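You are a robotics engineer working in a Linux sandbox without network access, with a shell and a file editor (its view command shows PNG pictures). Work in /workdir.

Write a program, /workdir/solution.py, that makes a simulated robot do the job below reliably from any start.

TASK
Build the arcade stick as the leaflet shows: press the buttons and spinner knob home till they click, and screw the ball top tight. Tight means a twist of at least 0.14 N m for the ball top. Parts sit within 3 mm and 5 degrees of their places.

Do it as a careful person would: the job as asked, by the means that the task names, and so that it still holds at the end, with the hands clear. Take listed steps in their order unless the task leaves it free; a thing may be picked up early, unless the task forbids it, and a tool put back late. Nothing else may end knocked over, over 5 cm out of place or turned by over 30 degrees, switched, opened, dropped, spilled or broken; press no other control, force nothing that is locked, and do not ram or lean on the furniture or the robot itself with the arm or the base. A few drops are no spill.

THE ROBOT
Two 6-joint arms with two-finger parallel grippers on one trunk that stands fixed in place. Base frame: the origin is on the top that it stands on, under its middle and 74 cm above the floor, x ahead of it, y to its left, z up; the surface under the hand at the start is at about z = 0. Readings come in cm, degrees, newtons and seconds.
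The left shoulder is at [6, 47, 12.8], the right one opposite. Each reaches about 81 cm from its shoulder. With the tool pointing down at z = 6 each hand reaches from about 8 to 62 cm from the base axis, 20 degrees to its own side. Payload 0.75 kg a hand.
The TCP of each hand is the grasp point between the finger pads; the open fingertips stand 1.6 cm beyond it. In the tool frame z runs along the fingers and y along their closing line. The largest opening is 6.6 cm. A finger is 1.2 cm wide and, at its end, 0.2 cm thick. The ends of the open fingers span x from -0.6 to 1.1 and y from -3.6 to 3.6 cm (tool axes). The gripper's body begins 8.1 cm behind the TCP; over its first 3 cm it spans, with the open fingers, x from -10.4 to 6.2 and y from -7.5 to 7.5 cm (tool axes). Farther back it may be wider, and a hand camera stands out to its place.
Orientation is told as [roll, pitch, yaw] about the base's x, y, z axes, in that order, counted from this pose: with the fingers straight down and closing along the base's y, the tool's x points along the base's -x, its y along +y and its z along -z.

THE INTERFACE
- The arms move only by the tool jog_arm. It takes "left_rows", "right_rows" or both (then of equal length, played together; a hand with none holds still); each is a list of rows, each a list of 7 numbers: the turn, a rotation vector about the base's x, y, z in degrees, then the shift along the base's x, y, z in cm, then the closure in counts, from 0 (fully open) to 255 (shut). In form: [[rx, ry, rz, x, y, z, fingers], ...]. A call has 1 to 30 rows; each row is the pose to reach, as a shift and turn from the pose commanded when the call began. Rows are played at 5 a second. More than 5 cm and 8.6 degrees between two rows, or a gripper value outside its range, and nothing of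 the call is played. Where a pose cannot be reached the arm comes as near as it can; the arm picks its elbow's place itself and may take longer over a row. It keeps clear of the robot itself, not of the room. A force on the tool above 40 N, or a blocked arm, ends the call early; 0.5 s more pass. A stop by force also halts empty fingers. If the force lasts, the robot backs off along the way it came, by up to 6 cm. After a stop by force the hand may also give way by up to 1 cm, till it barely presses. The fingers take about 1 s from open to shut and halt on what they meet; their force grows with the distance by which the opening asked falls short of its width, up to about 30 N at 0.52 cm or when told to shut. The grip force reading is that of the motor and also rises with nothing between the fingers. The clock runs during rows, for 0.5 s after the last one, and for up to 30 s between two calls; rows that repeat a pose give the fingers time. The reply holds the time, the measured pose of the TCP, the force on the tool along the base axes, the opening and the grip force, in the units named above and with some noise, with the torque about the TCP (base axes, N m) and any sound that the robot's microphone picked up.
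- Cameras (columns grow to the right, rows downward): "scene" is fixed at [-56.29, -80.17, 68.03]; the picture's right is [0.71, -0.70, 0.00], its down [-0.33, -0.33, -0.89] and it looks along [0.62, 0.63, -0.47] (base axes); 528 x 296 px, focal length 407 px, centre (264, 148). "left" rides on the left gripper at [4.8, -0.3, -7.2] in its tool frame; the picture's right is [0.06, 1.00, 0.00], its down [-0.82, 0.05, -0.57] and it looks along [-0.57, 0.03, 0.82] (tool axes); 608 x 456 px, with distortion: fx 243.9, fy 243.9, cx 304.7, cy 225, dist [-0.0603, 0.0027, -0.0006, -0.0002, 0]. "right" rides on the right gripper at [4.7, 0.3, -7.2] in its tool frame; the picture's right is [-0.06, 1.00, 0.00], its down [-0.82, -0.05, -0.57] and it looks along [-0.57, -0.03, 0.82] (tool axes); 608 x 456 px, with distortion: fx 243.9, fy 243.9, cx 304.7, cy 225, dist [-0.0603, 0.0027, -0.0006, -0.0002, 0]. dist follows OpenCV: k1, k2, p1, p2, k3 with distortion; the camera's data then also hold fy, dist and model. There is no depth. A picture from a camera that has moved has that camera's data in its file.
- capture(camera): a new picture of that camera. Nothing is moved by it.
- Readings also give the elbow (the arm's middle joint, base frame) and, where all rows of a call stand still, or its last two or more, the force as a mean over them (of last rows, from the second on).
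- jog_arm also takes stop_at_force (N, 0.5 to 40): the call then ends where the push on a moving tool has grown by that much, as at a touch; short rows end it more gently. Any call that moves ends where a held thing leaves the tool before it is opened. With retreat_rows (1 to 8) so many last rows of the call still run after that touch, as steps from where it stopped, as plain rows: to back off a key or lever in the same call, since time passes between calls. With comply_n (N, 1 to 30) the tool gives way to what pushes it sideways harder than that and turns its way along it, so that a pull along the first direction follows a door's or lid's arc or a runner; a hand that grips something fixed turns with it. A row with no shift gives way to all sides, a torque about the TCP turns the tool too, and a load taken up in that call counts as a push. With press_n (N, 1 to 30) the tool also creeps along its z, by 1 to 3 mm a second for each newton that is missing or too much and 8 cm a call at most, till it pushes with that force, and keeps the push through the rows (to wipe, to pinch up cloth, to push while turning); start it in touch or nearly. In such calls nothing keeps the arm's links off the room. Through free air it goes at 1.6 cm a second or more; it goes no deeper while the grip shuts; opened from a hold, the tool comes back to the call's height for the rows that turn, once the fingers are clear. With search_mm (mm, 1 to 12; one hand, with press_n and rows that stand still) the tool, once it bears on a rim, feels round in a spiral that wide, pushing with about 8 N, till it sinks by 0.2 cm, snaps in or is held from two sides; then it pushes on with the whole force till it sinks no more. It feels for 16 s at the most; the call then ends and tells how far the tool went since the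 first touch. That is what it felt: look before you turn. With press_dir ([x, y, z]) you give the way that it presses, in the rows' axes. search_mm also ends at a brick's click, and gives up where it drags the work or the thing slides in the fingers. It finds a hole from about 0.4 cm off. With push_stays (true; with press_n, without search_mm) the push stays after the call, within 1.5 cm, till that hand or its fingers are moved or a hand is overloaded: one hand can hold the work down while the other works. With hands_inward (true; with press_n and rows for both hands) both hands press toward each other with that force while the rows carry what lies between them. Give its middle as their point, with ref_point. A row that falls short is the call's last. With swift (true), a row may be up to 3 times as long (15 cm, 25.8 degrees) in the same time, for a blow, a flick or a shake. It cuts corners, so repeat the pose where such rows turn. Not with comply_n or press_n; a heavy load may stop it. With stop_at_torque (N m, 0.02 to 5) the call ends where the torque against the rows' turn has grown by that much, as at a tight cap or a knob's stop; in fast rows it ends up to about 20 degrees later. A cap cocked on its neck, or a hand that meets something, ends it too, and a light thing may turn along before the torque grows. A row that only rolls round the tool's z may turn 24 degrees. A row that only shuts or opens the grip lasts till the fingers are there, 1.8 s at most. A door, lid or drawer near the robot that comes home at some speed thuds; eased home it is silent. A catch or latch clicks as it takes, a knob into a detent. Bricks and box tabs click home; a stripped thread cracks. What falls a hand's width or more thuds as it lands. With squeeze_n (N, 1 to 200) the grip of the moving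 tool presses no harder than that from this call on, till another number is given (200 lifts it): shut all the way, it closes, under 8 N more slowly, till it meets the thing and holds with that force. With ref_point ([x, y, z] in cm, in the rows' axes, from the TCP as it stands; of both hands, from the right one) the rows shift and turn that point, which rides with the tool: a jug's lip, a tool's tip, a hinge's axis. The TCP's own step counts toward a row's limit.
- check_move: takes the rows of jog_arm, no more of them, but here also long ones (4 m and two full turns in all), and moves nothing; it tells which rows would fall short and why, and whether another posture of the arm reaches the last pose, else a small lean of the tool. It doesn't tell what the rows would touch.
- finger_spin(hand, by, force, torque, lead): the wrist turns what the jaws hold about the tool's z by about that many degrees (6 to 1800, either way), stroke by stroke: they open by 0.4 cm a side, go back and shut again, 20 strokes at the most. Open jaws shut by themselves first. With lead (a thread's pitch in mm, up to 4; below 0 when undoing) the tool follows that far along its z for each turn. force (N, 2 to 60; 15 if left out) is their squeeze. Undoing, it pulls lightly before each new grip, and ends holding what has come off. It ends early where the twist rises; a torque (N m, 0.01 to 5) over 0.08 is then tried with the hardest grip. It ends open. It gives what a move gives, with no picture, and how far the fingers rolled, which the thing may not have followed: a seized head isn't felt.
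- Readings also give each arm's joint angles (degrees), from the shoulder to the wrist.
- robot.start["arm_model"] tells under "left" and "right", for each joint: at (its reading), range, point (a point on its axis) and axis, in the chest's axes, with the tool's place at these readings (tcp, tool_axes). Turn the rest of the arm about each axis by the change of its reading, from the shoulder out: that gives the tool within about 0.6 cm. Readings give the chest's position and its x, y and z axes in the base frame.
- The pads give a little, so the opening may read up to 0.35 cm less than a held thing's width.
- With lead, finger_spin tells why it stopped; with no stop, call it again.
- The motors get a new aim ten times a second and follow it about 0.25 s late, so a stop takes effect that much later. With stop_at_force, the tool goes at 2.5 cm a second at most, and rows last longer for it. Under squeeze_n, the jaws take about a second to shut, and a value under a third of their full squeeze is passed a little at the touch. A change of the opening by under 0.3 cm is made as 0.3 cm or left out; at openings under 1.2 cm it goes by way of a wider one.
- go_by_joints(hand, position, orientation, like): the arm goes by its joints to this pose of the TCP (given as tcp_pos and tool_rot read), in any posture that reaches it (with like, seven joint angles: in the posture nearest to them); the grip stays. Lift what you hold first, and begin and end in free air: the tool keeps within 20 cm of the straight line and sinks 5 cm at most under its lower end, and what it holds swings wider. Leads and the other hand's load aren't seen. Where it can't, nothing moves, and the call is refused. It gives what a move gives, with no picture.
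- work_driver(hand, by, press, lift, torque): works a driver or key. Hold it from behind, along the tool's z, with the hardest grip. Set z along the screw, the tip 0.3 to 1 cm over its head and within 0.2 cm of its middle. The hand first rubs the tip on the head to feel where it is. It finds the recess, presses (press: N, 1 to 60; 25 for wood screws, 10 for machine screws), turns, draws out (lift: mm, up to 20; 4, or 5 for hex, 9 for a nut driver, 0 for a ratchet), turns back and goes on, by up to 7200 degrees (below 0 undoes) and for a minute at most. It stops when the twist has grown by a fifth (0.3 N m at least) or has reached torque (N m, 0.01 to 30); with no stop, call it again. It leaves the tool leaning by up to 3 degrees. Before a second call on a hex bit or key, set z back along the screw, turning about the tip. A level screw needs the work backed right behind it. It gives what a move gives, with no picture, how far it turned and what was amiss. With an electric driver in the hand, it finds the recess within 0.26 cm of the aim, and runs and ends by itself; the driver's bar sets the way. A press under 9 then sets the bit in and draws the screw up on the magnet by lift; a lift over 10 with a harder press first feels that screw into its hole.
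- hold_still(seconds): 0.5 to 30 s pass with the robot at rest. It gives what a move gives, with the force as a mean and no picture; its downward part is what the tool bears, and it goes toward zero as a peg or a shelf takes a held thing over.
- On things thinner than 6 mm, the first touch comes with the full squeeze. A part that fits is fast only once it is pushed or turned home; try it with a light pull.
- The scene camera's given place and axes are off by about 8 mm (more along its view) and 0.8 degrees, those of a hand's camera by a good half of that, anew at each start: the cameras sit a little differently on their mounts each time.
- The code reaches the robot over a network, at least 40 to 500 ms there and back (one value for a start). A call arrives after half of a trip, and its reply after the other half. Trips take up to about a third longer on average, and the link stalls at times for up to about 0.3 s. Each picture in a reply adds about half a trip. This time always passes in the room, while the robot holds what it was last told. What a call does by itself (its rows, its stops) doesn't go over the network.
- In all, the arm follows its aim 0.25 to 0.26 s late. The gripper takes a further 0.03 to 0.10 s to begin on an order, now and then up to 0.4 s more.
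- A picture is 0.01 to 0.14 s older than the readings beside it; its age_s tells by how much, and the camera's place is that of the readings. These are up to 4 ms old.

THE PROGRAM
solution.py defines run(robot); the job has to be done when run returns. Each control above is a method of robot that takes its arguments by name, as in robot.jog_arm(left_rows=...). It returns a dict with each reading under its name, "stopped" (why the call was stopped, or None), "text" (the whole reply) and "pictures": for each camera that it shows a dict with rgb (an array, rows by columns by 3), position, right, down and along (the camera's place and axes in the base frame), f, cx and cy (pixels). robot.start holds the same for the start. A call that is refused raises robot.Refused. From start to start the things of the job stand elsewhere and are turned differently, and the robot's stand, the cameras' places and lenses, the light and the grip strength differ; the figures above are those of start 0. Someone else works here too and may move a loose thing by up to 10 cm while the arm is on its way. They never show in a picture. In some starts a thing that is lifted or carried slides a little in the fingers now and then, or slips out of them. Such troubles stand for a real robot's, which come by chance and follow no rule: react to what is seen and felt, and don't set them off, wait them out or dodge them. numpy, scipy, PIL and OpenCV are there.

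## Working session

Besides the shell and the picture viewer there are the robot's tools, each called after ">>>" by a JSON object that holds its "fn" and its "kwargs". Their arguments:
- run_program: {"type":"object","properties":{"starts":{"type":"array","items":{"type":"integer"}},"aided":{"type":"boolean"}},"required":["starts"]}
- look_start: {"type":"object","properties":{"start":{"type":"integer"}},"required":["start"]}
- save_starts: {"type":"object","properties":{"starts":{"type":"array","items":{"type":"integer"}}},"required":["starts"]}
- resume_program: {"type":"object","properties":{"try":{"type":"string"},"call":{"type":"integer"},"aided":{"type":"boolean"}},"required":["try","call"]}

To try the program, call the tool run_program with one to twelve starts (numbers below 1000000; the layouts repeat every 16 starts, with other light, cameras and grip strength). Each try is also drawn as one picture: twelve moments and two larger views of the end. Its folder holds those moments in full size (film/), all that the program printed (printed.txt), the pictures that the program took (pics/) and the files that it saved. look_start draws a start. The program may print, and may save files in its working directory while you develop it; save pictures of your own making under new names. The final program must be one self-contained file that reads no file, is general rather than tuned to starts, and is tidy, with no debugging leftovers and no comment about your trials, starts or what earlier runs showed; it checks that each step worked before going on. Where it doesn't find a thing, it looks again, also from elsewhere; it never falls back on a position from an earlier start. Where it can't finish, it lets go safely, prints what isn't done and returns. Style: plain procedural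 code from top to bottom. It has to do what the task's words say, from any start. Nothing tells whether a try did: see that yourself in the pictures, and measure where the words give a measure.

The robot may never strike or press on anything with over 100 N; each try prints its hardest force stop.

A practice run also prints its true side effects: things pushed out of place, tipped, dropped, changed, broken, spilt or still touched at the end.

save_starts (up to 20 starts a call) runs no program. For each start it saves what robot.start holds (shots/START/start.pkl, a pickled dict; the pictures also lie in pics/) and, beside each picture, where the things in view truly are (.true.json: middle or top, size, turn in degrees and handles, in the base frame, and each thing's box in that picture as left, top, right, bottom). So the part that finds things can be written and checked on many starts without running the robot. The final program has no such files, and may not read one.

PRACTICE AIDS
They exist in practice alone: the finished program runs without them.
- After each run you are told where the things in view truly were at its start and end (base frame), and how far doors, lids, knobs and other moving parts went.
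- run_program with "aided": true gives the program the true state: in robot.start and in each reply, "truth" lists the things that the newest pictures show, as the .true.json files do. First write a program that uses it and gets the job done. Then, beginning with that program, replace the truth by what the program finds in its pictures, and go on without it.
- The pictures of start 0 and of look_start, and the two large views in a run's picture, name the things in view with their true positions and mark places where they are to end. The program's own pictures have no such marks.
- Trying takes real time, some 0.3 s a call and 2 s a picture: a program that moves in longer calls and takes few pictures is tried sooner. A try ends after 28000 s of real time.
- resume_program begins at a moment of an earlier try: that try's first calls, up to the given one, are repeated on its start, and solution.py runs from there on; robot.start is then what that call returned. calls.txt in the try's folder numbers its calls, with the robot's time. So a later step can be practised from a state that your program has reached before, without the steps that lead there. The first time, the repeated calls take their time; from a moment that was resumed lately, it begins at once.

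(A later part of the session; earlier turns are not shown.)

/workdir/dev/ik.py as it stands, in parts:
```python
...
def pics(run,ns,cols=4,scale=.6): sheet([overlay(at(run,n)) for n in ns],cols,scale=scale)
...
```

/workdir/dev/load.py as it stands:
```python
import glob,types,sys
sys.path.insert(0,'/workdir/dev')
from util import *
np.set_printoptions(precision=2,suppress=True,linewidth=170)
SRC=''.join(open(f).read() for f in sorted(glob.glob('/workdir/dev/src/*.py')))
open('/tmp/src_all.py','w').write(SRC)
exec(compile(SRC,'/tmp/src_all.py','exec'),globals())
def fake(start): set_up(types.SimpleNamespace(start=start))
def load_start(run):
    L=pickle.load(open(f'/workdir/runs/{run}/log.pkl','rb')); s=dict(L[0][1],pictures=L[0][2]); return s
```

```bash
cd /workdir; cat dev/src/20_vision.py dev/src/22_outline.py
```

```text
# ---------------------------------------------------------------- pictures

def project(view, points):
    """Pixels of points given in the camera's frame."""
    z = np.maximum(points[..., 2], 0.5)
    x, y = points[..., 0] / z, points[..., 1] / z
    k1, k2, p1, p2, k3 = view['dist']
    r2 = np.minimum(x * x + y * y, 5.0)
    gain = 1 + r2 * (k1 + r2 * (k2 + r2 * k3))
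    return np.stack([view['f'] * (x * gain + 2 * p1 * x * y + p2 * (r2 + 2 * x * x)) + view['cx'],
                     view['fy'] * (y * gain + p1 * (r2 + 2 * y * y) + 2 * p2 * x * y) + view['cy']], -1)


def sight(view, pixels):
    """Directions of pixels in the camera's frame."""
    pixels = np.asarray(pixels, float)
    ray = np.concatenate([(pixels - [view['cx'], view['cy']]) / view['f'], np.ones_like(pixels[..., :1])], -1)
    for _ in range(12):
        ray[..., :2] += (pixels - project(view, ray)) / view['f']
    return unit(ray)


def camera_pose(view, x=None):
    return true_of(view['hand'], view['read'], x) @ mount(view['hand'], x)


def pixels_of(view, points):
    return project(view, apply(inverse(camera_pose(view)), points))


def on_level(view, pixels, z):
    """Where the sight lines of pixels meet the height z."""
    camera = camera_pose(view)
    ray = sight(view, pixels) @ camera[:3, :3].T
    return camera[:3, 3] + ray * ((z - camera[2, 3]) / np.minimum(ray[..., 2], -1e-3))[..., None]


def sample(image, pixels, border=cv2.BORDER_REPLICATE):
    """The image's values at an array of pixels of any shape."""
    flat = pixels.reshape(-1, 2).astype(np.float32)
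    grid = np.zeros((len(flat) // 1000 + 1, 1000, 2), np.float32)
    grid.reshape(-1, 2)[:len(flat)] = flat
    values = cv2.remap(image, grid, None, cv2.INTER_LINEAR, borderMode=border)
    return values.reshape(-1, *image.shape[2:])[:len(flat)].reshape(pixels.shape[:-1] + image.shape[2:])


def is_set(mask, pixels):
    return sample(mask, pixels, cv2.BORDER_CONSTANT) > 127


def paint(mask, pixels, value):
    hull = cv2.convexHull(np.clip(np.round(pixels), -3000, 3000).astype(np.int32).reshape(-1, 2))
    cv2.fillConvexPoly(mask, hull, value)


def shrunk(mask, pixels):
    return cv2.erode(mask, cv2.getStructuringElement(cv2.MORPH_ELLIPSE, (2 * pixels + 1,) * 2))


def finger_free(view):
    """The part of the picture that the fingers leave free."""
    mask = np.full(view['image'].shape[:2], 255, np.uint8)
    to_camera = inverse(mount(view['hand']))
    for side in (-1, 1):
        for piece in FINGER_SHADOW:
            corners = (np.array(piece) + [0, view['opening'] / 2, 0]) * [1, side, 1]
            steps = np.linspace(0, 1, 6)[:, None, None]
            border = (corners * (1 - steps) + np.roll(corners, 1, 0) * steps).transpose(1, 0, 2)[:, ::-1]
            pixels = project(view, apply(to_camera, border.reshape(-1, 3)))
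            cv2.fillPoly(mask, [np.round(pixels).astype(np.int32)], 0)
    mask[-25:] = 0
    return mask


def make_view(hand, picture):
    view = dict(picture, hand=hand, opening=S['reply'][hand + '_opening'], time=S['reply']['time_s'])
    view['read'] = picture_pose(picture) @ inverse(S['mount'][hand])
    view['image'] = cv2.GaussianBlur(picture['rgb'].astype(np.float32), (0, 0), 0.7)
    view['free'] = finger_free(view)
    forget_local_error(hand, view['read'])
    return view


# ---------------------------------------------------------------- fitting a model's edges to a picture

def find_edges(view, pixels, normals, tints, reach, either):
    """Along each normal, the offset and the strength of the clearest step of colour.

    tints holds the direction in which the colour should step; where `either` is set, its sign is free.
    """
    steps = np.arange(-reach - 1.5, reach + 1.51, 0.5)
    along = normals[:, ::-1] * [1, -1]
    line = pixels[:, None] + steps[:, None] * normals[:, None]
    profile = sum(sample(view['image'], line + k * along[:, None]) for k in (-1.5, -0.5, 0.5, 1.5)) / 4
    level = np.einsum('nsc,nc->ns', profile, tints)
    rise, steps = level[:, 4:] - level[:, :-4], steps[2:-2]
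    rise = np.where(either[:, None], np.abs(rise), rise)
    peaks = (rise[:, 1:-1] >= rise[:, :-2]) & (rise[:, 1:-1] > rise[:, 2:])
    k = np.argmax(peaks * rise[:, 1:-1] * np.exp(-0.5 * (steps[1:-1] / reach) ** 2), 1) + 1
    rows = np.arange(len(k))
    a, b, c = rise[rows, k - 1], rise[rows, k], rise[rows, k + 1]
    return steps[k] + 0.25 * np.clip((a - c) / np.minimum(a - 2 * b + c, -1e-6), -2, 2), b * peaks[rows, k - 1]


def outward_tint(colour):
    """The direction in which the picture's colour steps at the edge of a part."""
    rgb = np.array(COLOURS[colour], float)
    return -unit(rgb - rgb.mean() * (colour in HUES))


def pixel_slopes(view, T, points, normals):
    """How far each point moves along its normal in the picture, for small changes of the pose T."""
    base = project(view, apply(T, points))
    moved = [project(view, apply(T @ offset(1e-4 * d), points)) for d in np.eye(6)]
    return np.stack([np.sum((m - base) * normals, 1) / 1e-4 for m in moved], 1)


def fit_edges(view, T, spread, edges_at, reaches, guess=None):
    """Refines the pose T of a model in the camera's frame; `spread` is T's covariance.

    edges_at(T) gives the visible edges: points, normals in the picture, tints and free signs.
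    Returns the pose, its covariance, how many edge points were looked for and how many of them agree.
    """
    start, prior = T, np.linalg.inv(spread)
    T = T if guess is None else guess
    for reach in reaches:
        points, normals, tints, either = edges_at(T)
        if len(points) < 8:
            return start, spread, 0, 0
        pixels = project(view, apply(T, points))
        shift, strength = find_edges(view, pixels, normals, tints, reach, either)
        found = pixels + shift[:, None] * normals
        trust = np.clip((strength - 1.5) / 8, 0, 1) ** 2
        scale = max(reach / 5, 0.45)
        J = pixel_slopes(view, T, points, normals)
        for _ in range(6):
            miss = np.sum((project(view, apply(T, points)) - found) * normals, 1)
            weight = trust / (1 + (miss / scale) ** 2) ** 1.5 / (2 * scale) ** 2
            information = J.T @ (J * weight[:, None]) + prior
            pull = J.T @ (weight * miss) + prior @ offset_of(inverse(start) @ T)
            T = T @ offset(-np.linalg.solve(information, pull))
    near = np.abs(miss) < np.maximum(0.9, 0.045 * view['f'] / apply(T, points)[:, 2])
    return T, np.linalg.inv(information), len(points), int(np.sum(near & (strength > 2.5)))


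def picture_normals(view, T, points, outward, along):
    """Unit normals in the picture of edges that run `along` and have their outside towards `outward`."""
    pixels = project(view, apply(T, points))
    tangent = unit(project(view, apply(T, points + 0.02 * along)) - pixels)
    normals = tangent[:, ::-1] * [1, -1]
    side = np.sum(normals * (project(view, apply(T, points + 0.02 * outward)) - pixels), 1)
    return pixels, normals * np.where(side < 0, -1, 1)[:, None]


def reaches_for(view, T, spread, points, normals):
    """Ever narrower search ranges, beginning as wide as the pose's doubt asks."""
    J = pixel_slopes(view, T, points, normals)
    doubt = np.sqrt(np.percentile(np.einsum('ni,ij,nj->n', J, spread, J), 80))
    return [r for r in (30, 22, 15, 10) if r < 3.5 * doubt] + [6, 4, 3]


# ---------------------------------------------------------------- the fingers in the picture

def finger_edges(view, T):
    points, along, outward = [], [], []
    for side in (-1, 1):
        for a, b, out, count in FINGER_EDGES:
            a, b = ((np.array(p) + [0, view['opening'] / 2, 0]) * [1, side, 1] for p in (a, b))
            points += list(np.linspace(a, b, count))
            along += [unit(b - a)] * count
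            outward += [np.array(out) * [1, side, 1]] * count
    _, normals = picture_normals(view, T, np.array(points), np.array(outward), np.array(along))
    return np.array(points), normals, np.tile(unit([1, 1, 1]), (len(points), 1)), np.zeros(len(points), bool)


def see_fingers(view):
    """Learns where the camera sits on the hand from the fingers' outline."""
    def predict(x):
        return inverse(mount(view['hand'], x))
    T, spread = predict(S['x']), pose_spread(predict)
    reaches = reaches_for(view, T, spread, *finger_edges(view, T)[:2])
    seen, after, asked, agree = fit_edges(view, T, spread, lambda T: finger_edges(view, T), reaches)
    if agree < 0.85 * asked:
        return False
    learn(predict, seen, spread, after)
    view['free'] = finger_free(view)
    return True


# ---------------------------------------------------------------- the case in the picture

def panel_marks():
    """Edges on the panel's face: point, outward direction, colour step, and how squarely it must face the eye."""
    marks = []

    def line(a, b, outward, tint, count, outline=False):
        marks.extend([*p, 0, *outward, 0, *unit(tint), -np.inf, 0 if outline else np.inf]
                     for p in np.linspace(a, b, count))

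    for place, (u, v) in HOLES.items():
        rims = [(1.16 if place[0] == 'back' else 1.47, 0, unit([0.8, 0.9, 1.3]), -0.15, np.inf)]
        if place in S['fitted']:
            part = S['fitted'][place]
            radius, tint = SHAPES[part['kind']][1][0][0], outward_tint(part['colour'])
            rims = [(radius - 0.01, 0.21, tint, -0.7, 0.3), (radius - 0.03, 0.05, tint, 0.3, part['colour'] in HUES)]
        for radius, z, tint, least, most in rims:
            marks.extend([u + p[0], v + p[1], z, *unit(p), *tint, least, most] for p in ring(radius, 0, 20))
    for v, end, colour in STRIPES:
        for side in (-1, 1):
            line((-13.5, v + 0.343 * side), (end - 0.5, v + 0.343 * side), (0, side), -np.array(colour), 20)
        line((end, v - 0.15), (end, v + 0.15), (1, 0), -np.array(colour), 4)
        if v > -8:
            line((-14.51, v - 0.15), (-14.51, v + 0.15), (-1, 0), -np.array(colour), 4)
    for side in (-1, 1):
        line((-14, 9.99 * side), (14, 9.99 * side), (0, side), (1, 1, 1), 26, outline=True)
        line((15.06 * side, -9), (15.06 * side, 9), (side, 0), (1, 0, -0.8), 14)
        line((16.19 * side, -9), (16.19 * side, 9), (side, 0), (0.3, 1, 1.3), 18, outline=True)
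    for a, b, outward, count in LETTER_EDGES:
        line(a, b, outward, (-1, -1, -1), count)
    return np.array(marks)


def case_edges(view, T, marks, free):
    points, outward = marks[:, :3], marks[:, 3:6]
    pixels, normals = picture_normals(view, T, points, outward, np.cross(UP, outward))
    eye = inverse(T)[:3, 3]
    facing = np.sum((eye - points) * outward, 1) / eye[2]
    ok = (apply(T, points)[:, 2] > 3) & is_set(free, pixels) & (facing > marks[:, 9]) & (facing < marks[:, 10])
    return points[ok], normals[ok], marks[ok, 6:9], np.zeros(ok.sum(), bool)


def see_case(view):
    """Learns the case's place and the arm's errors from the case's edges. Tells whether they agreed."""
    def predict(x):
        return inverse(camera_pose(view, x)) @ case_pose(x)
    marks, free = panel_marks(), shrunk(view['free'], 5)
    free[:4] = free[:, :4] = free[:, -4:] = 0
    for place, part in S['fitted'].items():
        piece = SHAPES[part['kind']][-1]
        home = seat_pose(place, SEATS[part['kind']]['home'])
        blank_out(view, free, apply(home, np.vstack([ring(radius, z, 16) for radius, z in piece])))
    T, spread = predict(S['x']), pose_spread(predict)
    points, normals = case_edges(view, T, marks, free)[:2]
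    if len(points) < 40:
        return False
    reaches = reaches_for(view, T, spread, points, normals)
    seen, after, asked, agree = fit_edges(view, T, spread, lambda T: case_edges(view, T, marks, free), reaches)
    view['agree'] = asked, agree
    if asked < 40 or agree < 0.7 * asked:
        return False
    learn(predict, seen, spread, after)
    return True


def find_case(view):
    """Searches a picture for the panel's three stripes. Returns how well they match, and the case's x, y and yaw."""
    scale = 3.0
    grid = np.stack(np.meshgrid(np.arange(-5, 65, 1 / scale), np.arange(-45, 45, 1 / scale), indexing='ij'), -1)
    pixels = pixels_of(view, np.concatenate([grid, np.full_like(grid[..., :1], PANEL_Z)], -1))
    top = sample(view['image'], pixels)
    tint = (top - top.mean(-1, keepdims=True)) / (top.mean(-1, keepdims=True) + 15)
    tint *= is_set(view['free'], pixels)[..., None]
    layers = [np.clip(tint @ unit(colour - np.mean(colour)), 0, 0.4).astype(np.float32) for _, _, colour in STRIPES]
    cells = np.stack(np.meshgrid(*[np.arange(-11, 11.01, 1 / scale)] * 2, indexing='ij'), -1)
    middle = np.array([-6.0, -7.8])
    best = (0, None)
    for yaw in np.arange(0, 360, 3) * DEG:
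        u, v = (cells @ spin(yaw)[:2, :2] + middle).transpose(2, 0, 1)
        match = 1
        for layer, (at, end, _) in zip(layers, STRIPES):
            pattern = ((abs(v - at) < 0.45) & (u > -14.5) & (u < end)).astype(np.float32)
            match = match * np.maximum(cv2.matchTemplate(layer, pattern / pattern.sum(), cv2.TM_CCORR), 0) / 0.4
        i, j = np.unravel_index(match.argmax(), match.shape)
        if match[i, j] ** (1 / 3) > best[0]:
            best = (match[i, j] ** (1 / 3), np.r_[grid[i, j] + 11 - spin(yaw)[:2, :2] @ middle, yaw])
    return best


# ---------------------------------------------------------------- a part in the picture

def hulls_of(view, T, kind, count=48):
    """For each convex piece of a part at T in the camera's frame: its outline's points and their pixels."""
    hulls = []
    for piece in SHAPES[kind]:
        points = np.vstack([ring(radius, z, count) for radius, z in piece])
        pixels = project(view, apply(T, points))
        order = cv2.convexHull(pixels.astype(np.float32), returnPoints=False)[:, 0]
        hulls.append((points[order], pixels[order]))
    return hulls


def outline(view, T, kind):
    """Points all round a part's outline, and the outward normals there in the picture."""
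    hulls = hulls_of(view, T, kind)
    outward = [unit((np.roll(pixels, -1, 0) - pixels)[:, ::-1] * [1, -1]) for _, pixels in hulls]
    all_points, all_normals = [], []
    for own, (points, pixels) in enumerate(hulls):
        lengths = np.linalg.norm(np.roll(pixels, -1, 0) - pixels, axis=1) + 1e-9
        ends = np.cumsum(lengths)
        at = np.linspace(0, ends[-1], int(np.clip(ends[-1] / 3, 24, 90)), endpoint=False)
        k = np.searchsorted(ends, at)
        between = points[k] + (np.roll(points, -1, 0) - points)[k] * (1 - (ends[k] - at) / lengths[k])[:, None]
        seen, keep = project(view, apply(T, between)), np.ones(len(at), bool)
        for other, (_, corners) in enumerate(hulls):
            if other != own:
                keep &= np.einsum('nkc,kc->nk', seen[:, None] - corners, outward[other]).max(1) > 0.3
        all_points.append(between[keep])
        all_normals.append(outward[own][k][keep])
    return np.vstack(all_points), np.vstack(all_normals)


def part_edges(view, T, part, free, close):
    """A part's edges for fit_edges. Once the fit is close, each edge's step of colour is taken from the picture."""
    points, normals = outline(view, T, part['kind'])
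    pixels = project(view, apply(T, points))
    ok = is_set(free, pixels)
    points, normals, pixels = points[ok], normals[ok], pixels[ok]
    tints = np.tile(outward_tint(part['colour']), (len(points), 1))
    if close and len(points):
        tints = unit(sample(view['image'], pixels + 2 * normals) - sample(view['image'], pixels - 2 * normals))
    return points, normals, tints, np.full(len(points), part['colour'] not in HUES and not close)


def fit_part(view, T, spread, part, free):
    """Fits a part's outline. Returns its pose in the camera's frame, the covariance, and the share that agrees."""
    points, normals = outline(view, T, part['kind'])
    reaches = reaches_for(view, T, spread, points, normals)
    rough = fit_edges(view, T, spread, lambda T: part_edges(view, T, part, free, False), reaches)[0]
    T, after, asked, agree = fit_edges(view, T, spread, lambda T: part_edges(view, T, part, free, True), (2.5, 2), rough)
    return T, after, agree / max(asked, 0.5 * len(points))
```

```bash
cd /workdir; cat dev/src/26_detect.py dev/devlog.py dev/ik.py dev/mk.sh
```

```text
# ---------------------------------------------------------------- finding the loose parts

def middle_of(part):
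    return apply(part['pose'], [0, 0, SHAPES[part['kind']][-1][-1][1] / 2])


def resting(kind, middle, axis, level):
    """The pose of a part whose middle is over a point and which touches a level."""
    rim = np.vstack(SHAPES[kind])
    axis = unit(axis)
    foot = np.asarray(middle) - axis * rim[-1, 1] / 2
    foot[2] = level - np.min(rim[:, 1] * axis[2] - rim[:, 0] * np.hypot(*axis[:2]))
    return frame(swing(UP, axis), foot)


def colour_map(view, colour):
    """How much each pixel looks like a colour, from 0 to 1."""
    if colour not in view:
        hue, saturation, value = cv2.split(cv2.cvtColor(balanced(view), cv2.COLOR_RGB2HSV))
        own, width = HUES[colour]
        view[colour] = (np.clip(saturation / 0.7, 0, 1) * np.clip((value - 0.1) / 0.1, 0, 1)
                        * np.clip(2 - np.abs((hue - own + 180) % 360 - 180) / width, 0, 1))
    return view[colour]


def outline_match(view, part, reach):
    """Slides a part's outline over the picture. Returns how well it matches at best, and the shift in pixels."""
    T = inverse(camera_pose(view)) @ part['pose']
    points, normals = outline(view, T, part['kind'])
    count = len(points)
    if part['colour'] not in HUES and part['pose'][2, 2] > 0.9:
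        rim = ring(*TOP_RIMS[part['kind']], 40)
        outward = unit(rim * [1, 1, 0])
        points = np.vstack([points, rim])
        normals = np.vstack([normals, picture_normals(view, T, rim, outward, np.cross(UP, outward))[1]])
    shifts = grid_of(*[np.linspace(-reach, reach, 2 * min(int(reach), 9) + 1)] * 2, 0)[..., :2].reshape(-1, 2)
    pixels = project(view, apply(T, points)) + shifts[:, None]
    gap = normals * max(1.3, reach / 9, 0.11 * view['f'] / T[2, 3])
    if part['colour'] in HUES:
        layer = colour_map(view, part['colour'])
        step = np.clip((sample(layer, pixels - gap) - sample(layer, pixels + gap)) / 0.6, -1, 1)
    else:
        inner, outer, beyond = (np.log(sample(balanced(view)[..., 1], pixels + k * gap) + 0.1) for k in (-1, 1, 3))
        signed = (np.arange(len(points)) >= count) & (part['colour'] == 'white')
        step = np.where(signed, inner - outer, np.abs(inner - outer)) - 0.6 * np.abs(outer - beyond)
        step = np.clip(step / 0.06, -0.3, 1)
    seen = is_set(view['free'], pixels)
    match = np.sum(step * seen, 1) / np.maximum(seen.sum(1), 0.7 * len(points))
    return match.max(), shifts[match.argmax()]


def settle_on(view, part, level, reach):
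    """Moves a guessed part, by up to `reach`, to where its outline matches the picture."""
    middle = middle_of(part)
    away = apply(inverse(camera_pose(view)), middle)
    _, shift = outline_match(view, part, reach * view['f'] / away[2])
    pose = shifted(part['pose'], on_level(view, pixels_of(view, middle) + shift, middle[2]) - middle)
    lean = 0.002 if abs(pose[2, 2] - 1) < 1e-6 else 0.2
    doubt = spread_in(shifted(pose, -apply(pose, [0, 0, 1])), [lean, lean, lean, 0.2, 0.2, 0.15])
    camera = camera_pose(view)
    T, _, share = fit_part(view, inverse(camera) @ pose, doubt, part, view['free'])
    part = dict(part, pose=camera @ T, level=level, time=view['time'], scale=view['f'] / norm(away))
    part['match'] = 0.75 * outline_match(view, part, 0)[0] + 0.25 * share - face_misfit(view, part)
    return part


def face_misfit(view, part):
    """How much speaks against a part in what lies inside its outline: a washer has a hole, a button a crease."""
    def on_ring(layer, radius, z):
        return sample(layer, pixels_of(view, apply(part['pose'], ring(radius, z, 24))))
    kind = part['kind']
    eye = apply(inverse(part['pose']), camera_pose(view)[:3, 3])
    if kind == 'washer':
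        return 0.5 * np.mean(on_ring(colour_map(view, 'red'), 0.4, 0.2))
    if kind not in ('large', 'small') or eye[2] < 0.5 * norm(eye):
        return 0.06
    radius = SHAPES[kind][2][0][0]
    light = balanced(view).max(-1)
    wall = np.min([on_ring(light, radius + out, 2.05) for out in (-0.04, 0.04)], 0)
    beside = np.minimum(on_ring(light, radius - 0.25, 2.4), on_ring(light, radius + 0.27, 1.96))
    part['crease'] = np.median((1 - wall / beside)[ring(1, 0, 24) @ eye > 0])
    return 0.2 * np.clip(1 - part['crease'] / 0.05, 0, 1) * np.clip(part['scale'] / 13, 0.7 * (part['colour'] == 'white'), 1) ** 2


def identify(view, pixel, colours, level):
    """The part that explains best what the picture shows round a pixel."""
    kinds = sorted({(kind, colour) for kind, colour, _ in STEPS if colour in colours})
    guesses = [(kind, colour, UP, level) for kind, colour in kinds]
    if level == 0 and 'red' in colours:
        guesses.append(('washer', 'red', UP, PEG_Z))
    fallen = [(kind, colour, axis, level) for kind, colour in kinds if kind not in ('ball', 'washer')
              for axis in (-UP, *ring(1, 0.05, 12))]
    best = None
    for group, handicap in ((guesses, 0), (fallen, 0.06)):
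        parts = []
        for kind, colour, axis, under in group:
            part = dict(kind=kind, colour=colour, level=under, pose=resting(kind, [0, 0, 0], axis, under))
            middle = middle_of(part)
            part['pose'] = shifted(part['pose'], on_level(view, pixel, middle[2]) - middle)
            parts.append(part)
        if len(parts) > 5:
            scale = view['f'] / apply(inverse(camera_pose(view)), middle_of(parts[0]))[2]
            parts = sorted(parts, key=lambda part: -outline_match(view, part, 0.6 * scale)[0])[:5]
        for part in parts:
            part = settle_on(view, part, part['level'], 0.6 if part['colour'] in HUES else 1.5)
            part['match'] -= handicap
            if best is None or part['match'] > best['match']:
                best = part
        if best['match'] > (0.65 if best.get('crease', 0) > 0.12 else 0.85) or best['scale'] < 9.5:
            break
    return best


def seeds(view, mask, level):
    """Pixels at which a part may stand on a level, each with the colours that it may have."""
    camera = camera_pose(view)[:3, 3]
    span = min(1.3 * (camera[2] - level), 40)
    grid = grid_of(*(np.arange(c - span, c + span, 0.25) for c in camera[:2]), level + 1.3)
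    pixels = pixels_of(view, grid)
    valid = (is_set(mask, pixels) & (np.linalg.norm((grid - camera)[..., :2], axis=-1) < span)
             & (grid[..., 0] > -12) & (grid[..., 0] < 70) & (np.abs(grid[..., 1]) < 72))
    found, coloured = [], np.zeros(valid.shape, bool)
    for colour in HUES:
        patch = (sample(colour_map(view, colour), pixels) > 0.7) & valid
        coloured |= patch
        patch = ndimage.binary_opening(ndimage.binary_fill_holes(patch), iterations=2 if level else 1)
        labels, count = ndimage.label(patch)
        found += [(pixels[labels == k].mean(0), (colour,)) for k in range(1, count + 1)
                  if 0.5 < np.sum(labels == k) / 16 < 25]
    shade = cv2.GaussianBlur(balanced(view)[..., 1], (0, 0), 0.8)
    bright = (sample(shade, pixels) > (0.6 if level else 0.35)) & (sample(balanced(view), pixels).std(-1) < 0.08)
    steep = np.hypot(*np.gradient(np.log(shade + 0.05))).astype(np.float32)
    busy = ndimage.binary_opening(bright, iterations=3) if level else np.clip(sample(steep, pixels) / 0.02 - 0.4, 0, 1)
    busy = np.float32(busy * (bright & valid & ~ndimage.binary_dilation(coloured, iterations=4)))
    blob = cv2.GaussianBlur(busy, (0, 0), 4) - cv2.GaussianBlur(busy, (0, 0), 9)
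    peaks = (blob == ndimage.maximum_filter(blob, 17)) & (blob > (0.3 if level else 0.13)) & valid
    return found + [(pixel, ('white', 'grey')) for pixel in pixels[peaks]]


def is_likely(view, part):
    """Whether a part shows in full and, if it has no colour to tell it by, stands free on the table."""
    inside = np.vstack([ring(0.9 * r, z, 12) for r, z in np.vstack(SHAPES[part['kind']])])
    pixels = pixels_of(view, apply(part['pose'], inside))
    if is_set(view['free'], pixels).mean() < 0.8 or part['match'] < 0.45:
        return False
    if part['colour'] in HUES:
        return True
    values = sample(balanced(view), pixels)
    plain = (values.min(1) > 0.7 * values.max(1)) & (values.max(1) > 0.25)
    around = sample(balanced(view)[..., 1], pixels_of(view, ring(3.2, -0.5, 32) + middle_of(part)))
    on_table = np.mean(around > 0.6 * max(around.max(), 0.85)) > 0.6 and room_at(middle_of(part)[None], 0, [])[0] > 1.2
    return plain.mean() > 0.9 and (part['level'] > 0 or on_table or (part['match'] > 0.7 and part['scale'] > CLOSE))


def panel_mask(view):
    """The part of the picture in which a loose part may be seen on the panel."""
    outside = np.full_like(view['free'], 255)
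    blank_out(view, outside, apply(case_pose(), box_points([-15.5, -9.7, 1.3], [15.5, 9.7, 1.3], 9)))
    mask = view['free'] & ~outside
    for place, part in S['fitted'].items():
        home = seat_pose(place, SEATS[part['kind']]['home'])
        rims = [ring(radius + 0.25, max(z, PANEL_Z - home[2, 3]), 16) for radius, z in np.vstack(SHAPES[part['kind']])]
        blank_out(view, mask, apply(home, np.vstack(rims)))
    return mask


def apart(a, b):
    return norm((middle_of(a) - middle_of(b))[:2])


def alike(colour, other):
    return colour == other or (colour not in HUES and other not in HUES)


def forget(part):
    S['parts'] = [other for other in S['parts'] if other is not part]


def note_parts(view, levels=(0,)):
    """Brings the list of loose parts up to date with a picture."""
    camera = camera_pose(view)[:3, 3]
    for level in levels:
        mask = panel_mask(view) if level else table_mask(view)
        found = [identify(view, pixel, colours, level) for pixel, colours in seeds(view, mask, level)]
        found = sorted((part for part in found if is_likely(view, part)), key=lambda part: part['match'])
        for old in S['parts']:
            away = middle_of(old) - camera
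            if ((old['level'] == PANEL_Z) == (level == PANEL_Z) and norm(away[:2]) < min(-1.1 * away[2], 35)
                    and is_set(mask, pixels_of(view, middle_of(old) + ring(2.2, 0, 12))).all()
                    and not any(apart(old, part) < 2.5 and alike(old['colour'], part['colour']) for part in found)):
                old['votes'] -= 0.2 if norm(away) > view['f'] / CLOSE else 0.6
        for part in found:
            same = [old for old in S['parts'] if apart(old, part) < 2.5 and alike(old['colour'], part['colour'])]
            votes = min(part['match'] - 0.42 + sum(max(old['votes'], 0) for old in same), 1.0)
            best = part if part['scale'] > CLOSE else max([part] + same, key=lambda p: p['scale'] * (p['match'] - 0.4))
            for old in same:
                forget(old)
            S['parts'].append(dict(best, votes=votes))
    S['parts'] = [part for part in S['parts'] if part['votes'] > 0]


def see_hole(view, ball):
    """The direction from the ball's middle to its hole, if the picture shows the hole."""
    camera = camera_pose(view)[:3, 3]
    centre = apply(ball['pose'], [0, 0, 1.55])
    across = grid_of(*[np.linspace(-0.9, 0.9, 61)] * 2, 0)
    inside = np.linalg.norm(across, axis=-1) < 0.9
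    across[..., 2] = np.sqrt(np.maximum(1 - np.sum(across ** 2, -1), 0))
    directions = across @ swing(UP, camera - centre).T
    pixels = pixels_of(view, centre + 1.55 * directions)
    inside &= is_set(view['free'], pixels)
    red = sample(balanced(view)[..., 0], pixels)
    dark = np.where(inside, cv2.GaussianBlur(red, (0, 0), 1.5) / (cv2.morphologyEx(
        red, cv2.MORPH_CLOSE, cv2.getStructuringElement(cv2.MORPH_ELLIPSE, (19, 19))) + 0.02), 1)
    ball['dark'] = dark.min()
    if dark.min() > 0.5:
        return None
    labels = ndimage.label(dark < (dark.min() + 1) / 2)[0]
    return unit(directions[labels == labels.flat[dark.argmin()]].mean(0))
# ---- development logging (not part of the final program)
import pickle, traceback, time, copy
LOG = []
def say(*a):
    with open('say.txt', 'a') as f: print(*a, file=f)
def snapshot(): return copy.deepcopy({k: S[k] for k in S if k not in ('robot', 'reply')})
class Logged:
    def __init__(self, robot):
        self.robot, self.start, self.Refused, self.n = robot, robot.start, robot.Refused, 0
        self.keep('start', {}, robot.start)
    def keep(self, name, kw, r):
        pics = {c: dict(p, rgb=cv2.imencode('.jpg', p['rgb'], [1, 97, cv2.IMWRITE_JPEG_SAMPLING_FACTOR, cv2.IMWRITE_JPEG_SAMPLING_FACTOR_444])[1]) for c, p in (r.get('pictures') or {}).items()}
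        LOG.append((name, kw, {k: v for k, v in r.items() if k != 'pictures'}, pics, pickle.dumps(snapshot()) if name == 'capture' else None))
        extra = [l[:200] for l in r['text'].split('\n') if l and not l.startswith(('left_', 'right_', 'chest', 'time_s', 'truth', 'left ', 'right '))]
        if extra and name not in ('capture', 'start'): say('      ', len(LOG) - 1, name, {k: v for k, v in kw.items() if 'rows' not in k and k != 'press_dir'}, *extra)
    def __getattr__(self, name):
        def f(**kw):
            r = getattr(self.robot, name)(**kw); self.n += 1
            self.keep(name, kw, r)
            return r
        return f
def show(h, tag=''):
    r = S['reply']
    say(len(LOG) - 1, tag, 't', r['time_s'], np.round(tool_pose(h)[:3, 3], 2), 'F', r[h + '_contact_force'], 'open', r[h + '_opening'])
def truth(name=''):
    src = [l for l in LOG if l[2].get('truth')]
    return [t for t in src[-1][2]['truth'] if name in t['name']] if src else []
def near(p):
    c = sorted([t for t in truth() if t['size'][0] < 5], key=lambda t: norm(np.array(t['centre'][:2]) - p[:2]))
    return (c[0]['name'][:5], c[0]['centre'], c[0]['tilt']) if c else ''
def brief(p): return p and '%s %s %s L%g up%.2f m%.2f s%.0f v%.1f' % (p['colour'], p['kind'], np.round(middle_of(p), 1), p['level'], p['pose'][2, 2], p['match'], p['scale'], p['votes'])
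def trace(name, text):
    f = globals()[name]
    def g(*a, **k):
        r = f(*a, **k); t = text(r, *a)
        if t is not None: say(len(LOG) - 1, '%.0fs' % S['reply']['time_s'], name, *t)
        return r
    globals()[name] = g
def tilt_of(T): return round(np.arcsin(-T[2, 0]) / DEG)
trace('survey', lambda r, n: [r, S['x'][48:] * [1, 1, 1 / DEG], None if S['leaflet'] is None else S['leaflet'][:2, 3], None if S['board'] is None else S['board'][:2, 3], *['\n    ' + brief(p) for p in S['parts']]])
trace('choose', lambda r, *a: [a, brief(r)])
trace('plan_carry', lambda r, *a: [r and (r[0], 'tilt', tilt_of(r[1]), 'roll', round(polar(r[0], r[1])[3] / DEG), round(polar(r[0], r[2])[3] / DEG), r[3]), round(S['cost'], 1)])
trace('pick_up', lambda r, h, p, T: ['OK' if r else 'FAIL', S['reply'][h + '_opening'], brief(S['held'][h]), near(middle_of(p))])
trace('see_held', lambda r, h, *a: ['ok' if r else 'FAIL', np.array(S['shares']), apply(S['held'][h]['grip'], [0, 0, GRIPS[S['held'][h]['kind']]['height']]), 'lean %.1f' % (angle_between(held_pose(h)[:3, 2], UP) / DEG), near(tool_pose(h)[:3, 3])])
trace('keep_case_in_sight', lambda r, v: None if r and v['agree'][1] > .85 * v['agree'][0] else ['ok' if r else 'FAIL', v.get('agree')])
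trace('enter', lambda r, *a: ['OK' if r else 'FAIL', np.array(S.pop('entered', 0))])
trace('see_seated', lambda r, h, p, pl: ['OK' if r is not None else 'FAIL', np.array(S['seated']), near(seat_pose(pl, 0)[:3, 3])])
trace('travel', lambda r, h, T: None if r else ['FAIL', h, T[:3, 3], tool_pose(h)[:3, 3]])
trace('press_home', lambda r, *a: ['OK' if r else 'FAIL'])
trace('look_near', lambda r, *a: [a])
trace('do_step', lambda r, *a: ['=====', 'OK' if r else 'FAIL', a])
_run = run
def run(robot):
    np.set_printoptions(precision=2, suppress=True, linewidth=200, legacy='1.25')
    try: _run(Logged(robot))
    except Exception: say(traceback.format_exc()); print(traceback.format_exc()[-600:])
    pickle.dump(LOG, open('log.pkl', 'wb'))
from load import *
def getlog(run): 
    L=pickle.load(open(f'/workdir/runs/{run}/log.pkl','rb'))
    for l in L:
        for p in l[3].values(): p['rgb']=cv2.imdecode(p['rgb'],1)
    return L
def start_of(L): return dict(L[0][2],pictures=L[0][3])
def joints(hand,T):
    axes,pts=joint_axes(hand,T);sh,el,wr=pts[0],pts[2],pts[3];side=axes[1];out=np.cross(side,UP)
    def ang(a,b,ax): return np.arctan2(np.cross(a,b)@ax,a@b)
    return np.array([np.arctan2(out[1],out[0]),ang(UP,el-sh,side),ang(el-sh,wr-el,side),ang(side,axes[4],axes[3]),ang(axes[3],T[:3,2],axes[4]),ang(axes[4],T[:3,1],T[:3,2])])
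def views(run):
    L=getlog(run);fake(start_of(L));V={}
    for n,(name,kw,r,p,st) in enumerate(L):
        if name=='capture':
            S['x'],S['P']=st['x'].copy(),st['P'].copy();h=kw['camera'];v=make_view(h,p[h]);v['x'],v['P']=st['x'].copy(),st['P'].copy();v['truth']=r.get('truth');v['reply']=S['reply'];V[n]=v
        elif name!='start' and 'time_s' in r and 'left_tcp_pos' in r: S['reply']=r
    return V
def use(v): S['x'],S['P']=v['x'].copy(),v['P'].copy();S['reply']=v['reply']
def draw(v,T,kind,size=360,w=None,extra=None):
    pts,_=outline(v,T,kind);px=project(v,apply(T,pts));c=(px.max(0)+px.min(0))/2;k=(w or 1.3)*np.ptp(px,axis=0).max()/2;s=size/2/k
    M=np.array([[s,0,size/2-s*c[0]],[0,s,size/2-s*c[1]]]);im=cv2.warpAffine(v['rgb'],M,(size,size),flags=cv2.INTER_CUBIC);im=(255*(im/255)**.65).astype(np.uint8)
    for q in px: cv2.circle(im,tuple(int(a*16) for a in M@[*q,1]),16,(0,255,0),-1,cv2.LINE_AA,4)
    if extra is not None:
        for q in extra: cv2.circle(im,tuple(int(a*16) for a in M@[*q,1]),16,(255,0,255),-1,cv2.LINE_AA,4)
    return im
survey_=survey
def survey(run,verbose=False):
    L=getlog(run);fake(start_of(L));V=[];tr={}
    for n,(name,kw,r,p,st) in enumerate(L):
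        for t in r.get('truth') or []: tr[(t['name'],*t['centre'])]=t
        if name=='capture' and kw['camera']!='scene':
            v=make_view(kw['camera'],p[kw['camera']]);V.append(v);v['n']=n
            if len(V)%8==1: v['fingers']=see_fingers(v)
        elif 'left_tcp_pos' in r: S['reply']=r
    best=max((find_case(v)+(i,) for i,v in enumerate(V) if i%8 in(4,5)),key=lambda a:a[0])
    S['x'][48:]=best[1];doubt_case(3,.1);order=[best[2]]+[i for i in range(len(V)) if i!=best[2]]
    ok={}
    for i in order+order:
        if not ok.get(i): forget_local_error(V[i]['hand'],V[i]['read']);ok[i]=see_case(V[i])
    for h in HANDS: S['x'][SLOT[h]][18:]=0
    if verbose: print(run,round(best[0],2),''.join('x' if ok[i] else '.' for i in range(len(V))),[v['fingers'] for v in V if 'fingers' in v],S['x'][48:]*[1,1,1/DEG],[(t['centre'],t['yaw']) for t in tr.values() if 'case' in t['name'] or 'leaf' in t['name']])
    return V,list(tr.values())
_L={}
def rlog(run):
    if run not in _L: _L.clear();_L[run]=pickle.load(open(f'/workdir/runs/{run}/log.pkl','rb'))
    return _L[run]
def at(run,n):
    """State and view at the last capture up to log entry n."""
    L=rlog(run)
    while L[n][0]!='capture': n-=1
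    S.clear();S.update(pickle.loads(L[n][4]));k=n
    while 'left_tcp_pos' not in L[k][2] or L[k][0]=='capture': k-=1
    S['reply']=L[k][2];h=L[n][1]['camera'];p=dict(L[n][3][h]);p['rgb']=cv2.imdecode(p['rgb'],1)
    v=make_view(h,p);v['n']=n;v['truth']=L[n][2].get('truth');return v
def caps(run,a=0,b=10**9): return [n for n,l in enumerate(rlog(run)) if l[0]=='capture' and a<=n<=b]
def brief(p): return p and '%s %s %s L%g up%.2f m%.2f s%.0f' % (p['colour'], p['kind'], np.round(middle_of(p), 1), p['level'], p['pose'][2, 2], p['match'], p['scale'])
def overlay(v,parts=()):
    im=(255*(v['rgb']/255)**.7).astype(np.uint8)
    for p in parts:
        T=inverse(camera_pose(v))@p['pose']
        for q in project(v,apply(T,outline(v,T,p['kind'])[0])): cv2.circle(im,tuple(int(a) for a in q),1,(0,255,0),-1)
    cv2.putText(im,str(v.get('n')),(5,20),0,.7,(255,255,0),2);return im
def pics(run,ns,cols=4,scale=.6): sheet([overlay(at(run,n)) for n in ns],cols,scale=scale)
def resurvey(run,first=0):
    ns=caps(run,first)[:2*len(SURVEY)];V=[at(run,n) for n in ns];at(run,ns[-1])
    import ik;ik.tour=lambda r:V;ik.survey_.__globals__['tour']=lambda r:V
    return V,survey_(0)
#!/bin/bash
cd /workdir/dev; cat src/*.py "$@" devlog.py > ../solution.py; python -m py_compile ../solution.py
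```

```bash
cd /workdir; ls runs | tail; grep -n '=====' runs/016_start0/say.txt | tail -5; dev/sy 016_start0 | tail -90 | head -70
```

```text
013_start20
013_start23
013_start25
013_start26
013_start29
013_start30
014_start0
015_start0
016_start0
016_start1
154:416 774s do_step ===== OK ('small', 'white', ('back', 0))
169:453 834s do_step ===== OK ('small', 'orange', ('back', 1))
192:522 956s do_step ===== OK ('small', 'orange', ('back', 2))
211:580 1062s do_step ===== OK ('small', 'white', ('back', 3))
283:702 1276s do_step ===== FAIL ('knob', 'grey', 'knob')
522 plan_carry (left, tilt, 7, roll, 5, -17, array([12. , -4. , 0. , 7.35])) 2.3
532 pick_up OK 2.58 white small [10.9 29.5 1.3] L0 up1.00 m0.71 s17 v1.0 (small, [10.9, 30.0, 4.2], 1)
534 see_held ok [0.7 0.69] [ 0.33 -0. 1.17] lean 0.6 (small, [12.0, -3.9, 4.4], 0)
542 choose (small, white, (back, 3)) white small [11.9 -4.1 1.3] L0 up1.00 m0.71 s6 v1.0
542 plan_carry (right, tilt, 0, roll, -12, 9, None) 0.1
553 pick_up OK 2.55 white small [11.9 -4.2 1.3] L0 up1.00 m0.88 s18 v1.0 (small, [11.8, -4.6, 4.8], 2)
555 see_held ok [0.8 0.8] [ 0.34 -0. 1.13] lean 1.0 (small, [36.8, -7.5, 11.1], 2)
558 see_held ok [0.79 0.8 ] [ 0.35 -0. 1.08] lean 0.3 (small, [36.9, -8.2, 7.8], 1)
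558 keep_case_in_sight ok (103, 83)
 562 {press_n: 4, search_mm: 3} went: [-0.08, -0.02, -1.31] stop: it sank and bears again, or is held from two sides; the commanded pose is now the me
563 see_held ok [0.81 0.84] [0.35 0. 1.1 ] lean 0.6 (small, [36.8, -8.2, 5.5], 0)
563 keep_case_in_sight ok (66, 51)
563 enter OK [-1.28 0.08 0.57]
567 see_seated OK [0.19 0. 1. ] (small, [36.8, -8.2, 5.3], 0)
 575 {press_n: 20} heard: snap
579 press_home OK
580 see_seated OK [0.05 0. 1. ] (small, [36.8, -8.2, 5.2], 0)
580 do_step ===== OK (small, white, (back, 3))
580 choose (knob, grey, knob) grey knob [50.9 43.3 0.9] L0 up1.00 m0.82 s13 v1.0
580 plan_carry (left, tilt, 0, roll, 5, -2, None) 0.0
583 pick_up FAIL 4.79 None (spinn, [51.2, 43.3, 0.9], 0)
583 choose (knob, grey, knob) grey knob [50.7 43.6 1.7] L0 up0.00 m0.72 s18 v1.0
583 plan_carry (left, tilt, 0, roll, 4, -2, None) 0.0
585 pick_up FAIL 4.79 None (spinn, [51.2, 43.3, 0.9], 0)
585 choose (knob, grey, knob) grey knob [51. 43.5 0.8] L0 up1.00 m0.68 s17 v1.0
585 plan_carry (left, tilt, 0, roll, 4, -2, None) 0.0
587 pick_up FAIL 4.79 None (spinn, [51.2, 43.3, 0.9], 0)
587 choose (knob, grey, knob) grey knob [50.8 43.6 1.7] L0 up-0.03 m0.67 s18 v1.0
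587 plan_carry (left, tilt, 0, roll, 4, -2, None) 0.0
 597 {} stop: the held thing left the tool; the commanded pose is now the measured one
597 pick_up FAIL 0.0 grey knob [50.7 43.6 1.7] L0 up-0.04 m0.63 s18 v1.0 (spinn, [50.7, 43.4, 0.9], 0)
599 look_near (left, array([50.78, 43.66, 6.3 ]), grey)
599 choose (knob, grey, knob) grey knob [50.5 43.7 0.9] L0 up1.00 m0.74 s9 v0.3
599 plan_carry (left, tilt, 0, roll, 4, -2, None) 0.0
601 pick_up FAIL 4.86 None (spinn, [50.7, 43.4, 0.9], 0)
601 choose (knob, grey, knob) grey knob [50.2 43.8 1.7] L0 up-0.01 m0.63 s17 v0.5
601 plan_carry (left, tilt, 0, roll, 4, -2, None) 0.0
603 pick_up FAIL 4.86 None (spinn, [50.7, 43.4, 0.9], 0)
603 choose (knob, grey, knob) grey knob [50.4 43.6 0.8] L0 up-0.99 m0.71 s17 v0.8
603 plan_carry (left, tilt, 0, roll, 4, -2, None) 0.0
605 pick_up FAIL 4.86 None (spinn, [50.7, 43.4, 0.9], 0)
605 choose (knob, grey, knob) grey knob [50.5 43.7 0.7] L0 up1.00 m0.60 s18 v1.0
605 plan_carry (left, tilt, 0, roll, 4, -2, None) 0.0
607 pick_up FAIL 4.86 None (spinn, [50.7, 43.4, 0.9], 0)
607 choose (knob, grey, knob) grey knob [50.2 43.8 1.6] L0 up0.15 m0.65 s19 v1.0
607 plan_carry (left, tilt, 0, roll, 4, -2, None) 0.0
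609 pick_up FAIL 4.86 None (spinn, [50.7, 43.4, 0.9], 0)
609 choose (knob, grey, knob) grey knob [50.2 43.8 1.6] L0 up-0.04 m0.66 s18 v1.0
609 plan_carry (left, tilt, 0, roll, 4, -2, None) 0.0
611 pick_up FAIL 4.86 None (spinn, [50.7, 43.4, 0.9], 0)
611 choose (knob, grey, knob) grey knob [50.5 43.6 0.7] L0 up1.00 m0.69 s17 v1.0
611 plan_carry (left, tilt, 0, roll, 4, -2, None) 0.0
621 pick_up OK 3.08 grey knob [50.5 43.7 0.8] L0 up1.00 m0.64 s17 v1.0 (spinn, [50.2, 43.4, 4.5], 2)
623 see_held ok [0.91 0.86] [0.19 0. 1.03] lean 1.1 (spinn, [36.9, 12.5, 12.1], 1)
626 see_held ok [0.81 0.77] [ 0.2 -0.01 1.02] lean 0.6 (spinn, [36.4, 12.4, 9.0], 1)
 630 {press_n: 4, search_mm: 3} went: [0.02, 0.02, -0.01]
631 see_held ok [0.79 0.67] [0.18 0. 0.99] lean 0.6 (spinn, [36.4, 12.4, 6.9], 1)
631 keep_case_in_sight FAIL None
631 enter FAIL 0
635 see_held ok [0.84 0.84] [ 0.2 -0. 1.03] lean 0.9 (spinn, [36.6, 12.3, 11.5], 0)
638 see_held ok [0.78 0.76] [ 0.21 -0.01 1.01] lean 0.4 (spinn, [36.4, 12.5, 9.4], 1)
 642 {press_n: 4, search_mm: 3} went: [0.03, -0.04, -0.03]
643 see_held ok [0.86 0.52] [0.28 0.01 0.94] lean 0.7 (spinn, [36.4, 12.4, 7.0], 3)
643 keep_case_in_sight FAIL None
643 enter FAIL 0
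647 see_held ok [0.83 0.83] [0.23 0.01 0.97] lean 1.3 (spinn, [36.7, 12.2, 11.6], 4)
650 see_held ok [0.81 0.83] [ 0.22 -0. 0.99] lean 0.6 (spinn, [36.4, 12.6, 9.6], 3)
 654 {press_n: 4, search_mm: 3} went: [0.0, 0.02, -0.86] stop: it sank and bears again, or is held from two sides; the commanded pose is now the measu
655 see_held ok [0.8 0.55] [0.25 0.01 0.91] lean 0.8 (spinn, [36.3, 12.4, 6.9], 0)
655 keep_case_in_sight FAIL None
```

```bash
cd /workdir/dev; dev=1; ./sy 016_start0 655 702 | tail -22; cat util.py | head -30; cat t22.py; python -c "
from ik import *
pics('016_start0',[583,585,587,626,631,643],3,.8)
"
```

```text
655 see_held ok [0.8 0.55] [0.25 0.01 0.91] lean 0.8 (spinn, [36.3, 12.4, 6.9], 0)
655 keep_case_in_sight FAIL None
655 enter FAIL 0
659 see_held ok [0.89 0.9 ] [0.25 0.01 0.96] lean 2.1 (spinn, [44.2, 25.5, 6.1], 2)
667 choose (knob, grey, knob) grey knob [44. 26.1 0.8] L0 up1.00 m0.64 s6 v1.0
667 plan_carry (left, tilt, 0, roll, -1, -1, None) 0.0
669 pick_up FAIL 4.79 None (spinn, [44.1, 25.9, 0.9], 0)
669 choose (knob, grey, knob) grey knob [44. 26.3 1. ] L0 up-1.00 m0.68 s17 v1.0
669 plan_carry (left, tilt, 0, roll, -1, -1, None) 0.0
679 pick_up OK 3.08 grey knob [43.9 26.3 1. ] L0 up-0.98 m0.65 s17 v1.0 (spinn, [43.7, 26.2, 4.4], 2)
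 681 {} the left forearm leant on something, up to 12 N
681 travel FAIL left [36.27 12.29 10.05] [37.86 13.03 28.73]
681 enter FAIL 0
684 travel FAIL left [36.27 12.29 10.05] [37.01 12.69 32.3 ]
684 enter FAIL 0
687 travel FAIL left [36.27 12.29 10.05] [36.55 12.71 34.17]
687 enter FAIL 0
692 see_held ok [0.53 0.84] [0.04 0.04 1.42] lean 167.6 (spinn, [43.5, 26.7, 6.0], 2)
700 choose (knob, grey, knob) grey knob [44.1 26. 1.1] L0 up-0.97 m0.65 s6 v1.0
700 plan_carry (left, tilt, 0, roll, -1, -1, None) 0.0
702 pick_up FAIL 4.79 None (spinn, [44.1, 25.8, 0.9], 0)
702 do_step ===== FAIL (knob, grey, knob)
import pickle,numpy as np,cv2,glob
def shots(run):
    L=pickle.load(open(f'/workdir/runs/{run}/log.pkl','rb'))
    out=[]
    for t,r,p in L:
        if t.startswith('shot'):
            c=list(p)[0]; out.append((c,r,p[c],t))
    return L[0][1],out
def sheet(ims,cols,name='a',scale=1,gamma=1):
    ims=[cv2.resize(i,None,fx=scale,fy=scale,interpolation=cv2.INTER_CUBIC if scale>1 else cv2.INTER_AREA) if scale!=1 else i for i in ims]
    if gamma!=1: ims=[(255*(i/255)**gamma).astype(np.uint8) for i in ims]
    while len(ims)%cols: ims.append(np.zeros_like(ims[0]))
    cv2.imwrite(f'/workdir/pics/{name}.png',np.vstack([np.hstack(ims[i:i+cols]) for i in range(0,len(ims),cols)])[...,::-1])
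from ik import *
run=sys.argv[1];ims=[]
for n in map(int,sys.argv[2:]):
    v=at(run,n);see_case(v);P=[]
    for level in(0,PANEL_Z):
      for px,c in seeds(v,panel_mask(v) if level else table_mask(v),level):
        p=identify(v,px,c,level);P.append(p)
        if p['match']>.42: print(v['n'],brief(p),is_likely(v,p),p.get('crease'))
    ims.append(overlay(v,[p for p in P if p['match']>.42]))
sheet(ims,min(len(ims),3),scale=.8)
```

View /workdir/pics/a.png

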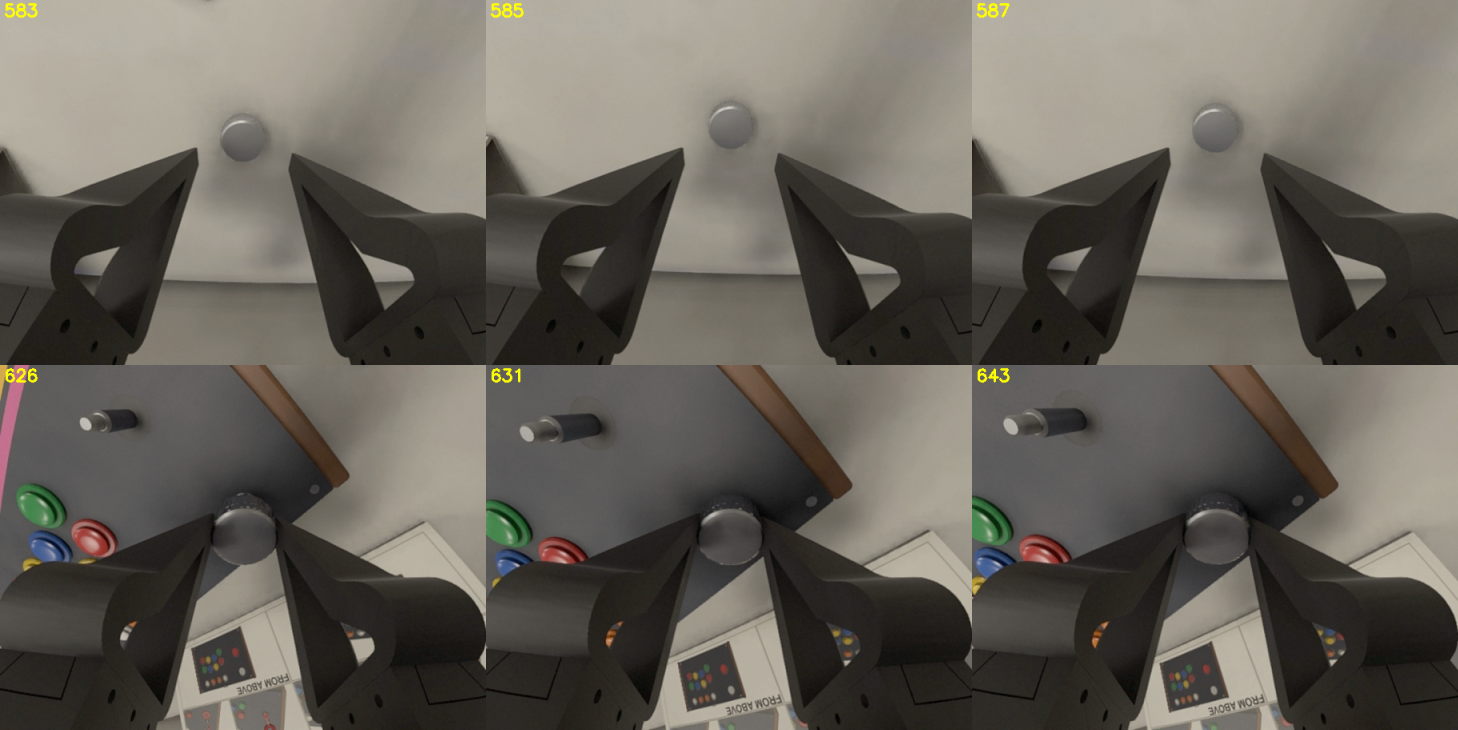

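```bash
cd /workdir/dev; grep -n '=====' ../runs/016_start1/say.txt | cut -c1-80; n=$(grep '=====' ../runs/016_start1/say.txt | tail -2 | head -1 | cut -d' ' -f1); ./sy 016_start1 $n 9999 140 | head -60
```

```text
34:85 195s do_step ===== OK ('large', 'red', ('far', 0))
47:121 271s do_step ===== OK ('large', 'yellow', ('far', 1))
60:157 344s do_step ===== OK ('large', 'green', ('near', 0))
73:193 404s do_step ===== OK ('large', 'blue', ('near', 1))
86:229 478s do_step ===== OK ('large', 'blue', ('far', 2))
99:268 564s do_step ===== OK ('large', 'green', ('far', 3))
112:304 637s do_step ===== OK ('large', 'yellow', ('near', 2))
130:350 726s do_step ===== OK ('large', 'red', ('near', 3))
149:400 809s do_step ===== OK ('small', 'white', ('back', 0))
190:526 1135s do_step ===== FAIL ('small', 'orange', ('back', 1))
400 see_seated OK [0.17 0.01 1. ] (small, [41.8, -7.2, 5.2], 0)
400 do_step ===== OK (small, white, (back, 0))
400 choose (small, orange, (back, 1)) orange small [49.2 2.8 1.2] L0 up1.00 m0.87 s6 v1.0
400 plan_carry None inf
442 survey True [ 35.33 -8.36 269.38] [54.96 -5.63] [45.13 21.87] 
442 choose (small, orange, (back, 1)) orange small [49.2 2.8 1.2] L0 up1.00 m0.91 s5 v0.9
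442 plan_carry None inf
484 survey True [ 35.35 -8.37 269.39] [54.96 -5.63] [45.13 21.87] 
484 choose (small, orange, (back, 1)) orange small [49.3 2.9 1.2] L0 up1.00 m0.89 s6 v1.0
484 plan_carry None inf
526 survey True [ 35.34 -8.37 269.37] [54.96 -5.63] [45.13 21.87] 
526 choose (small, orange, (back, 1)) orange small [49.3 2.8 1.2] L0 up1.00 m0.90 s6 v1.0
526 plan_carry None inf
526 do_step ===== FAIL (small, orange, (back, 1))
```

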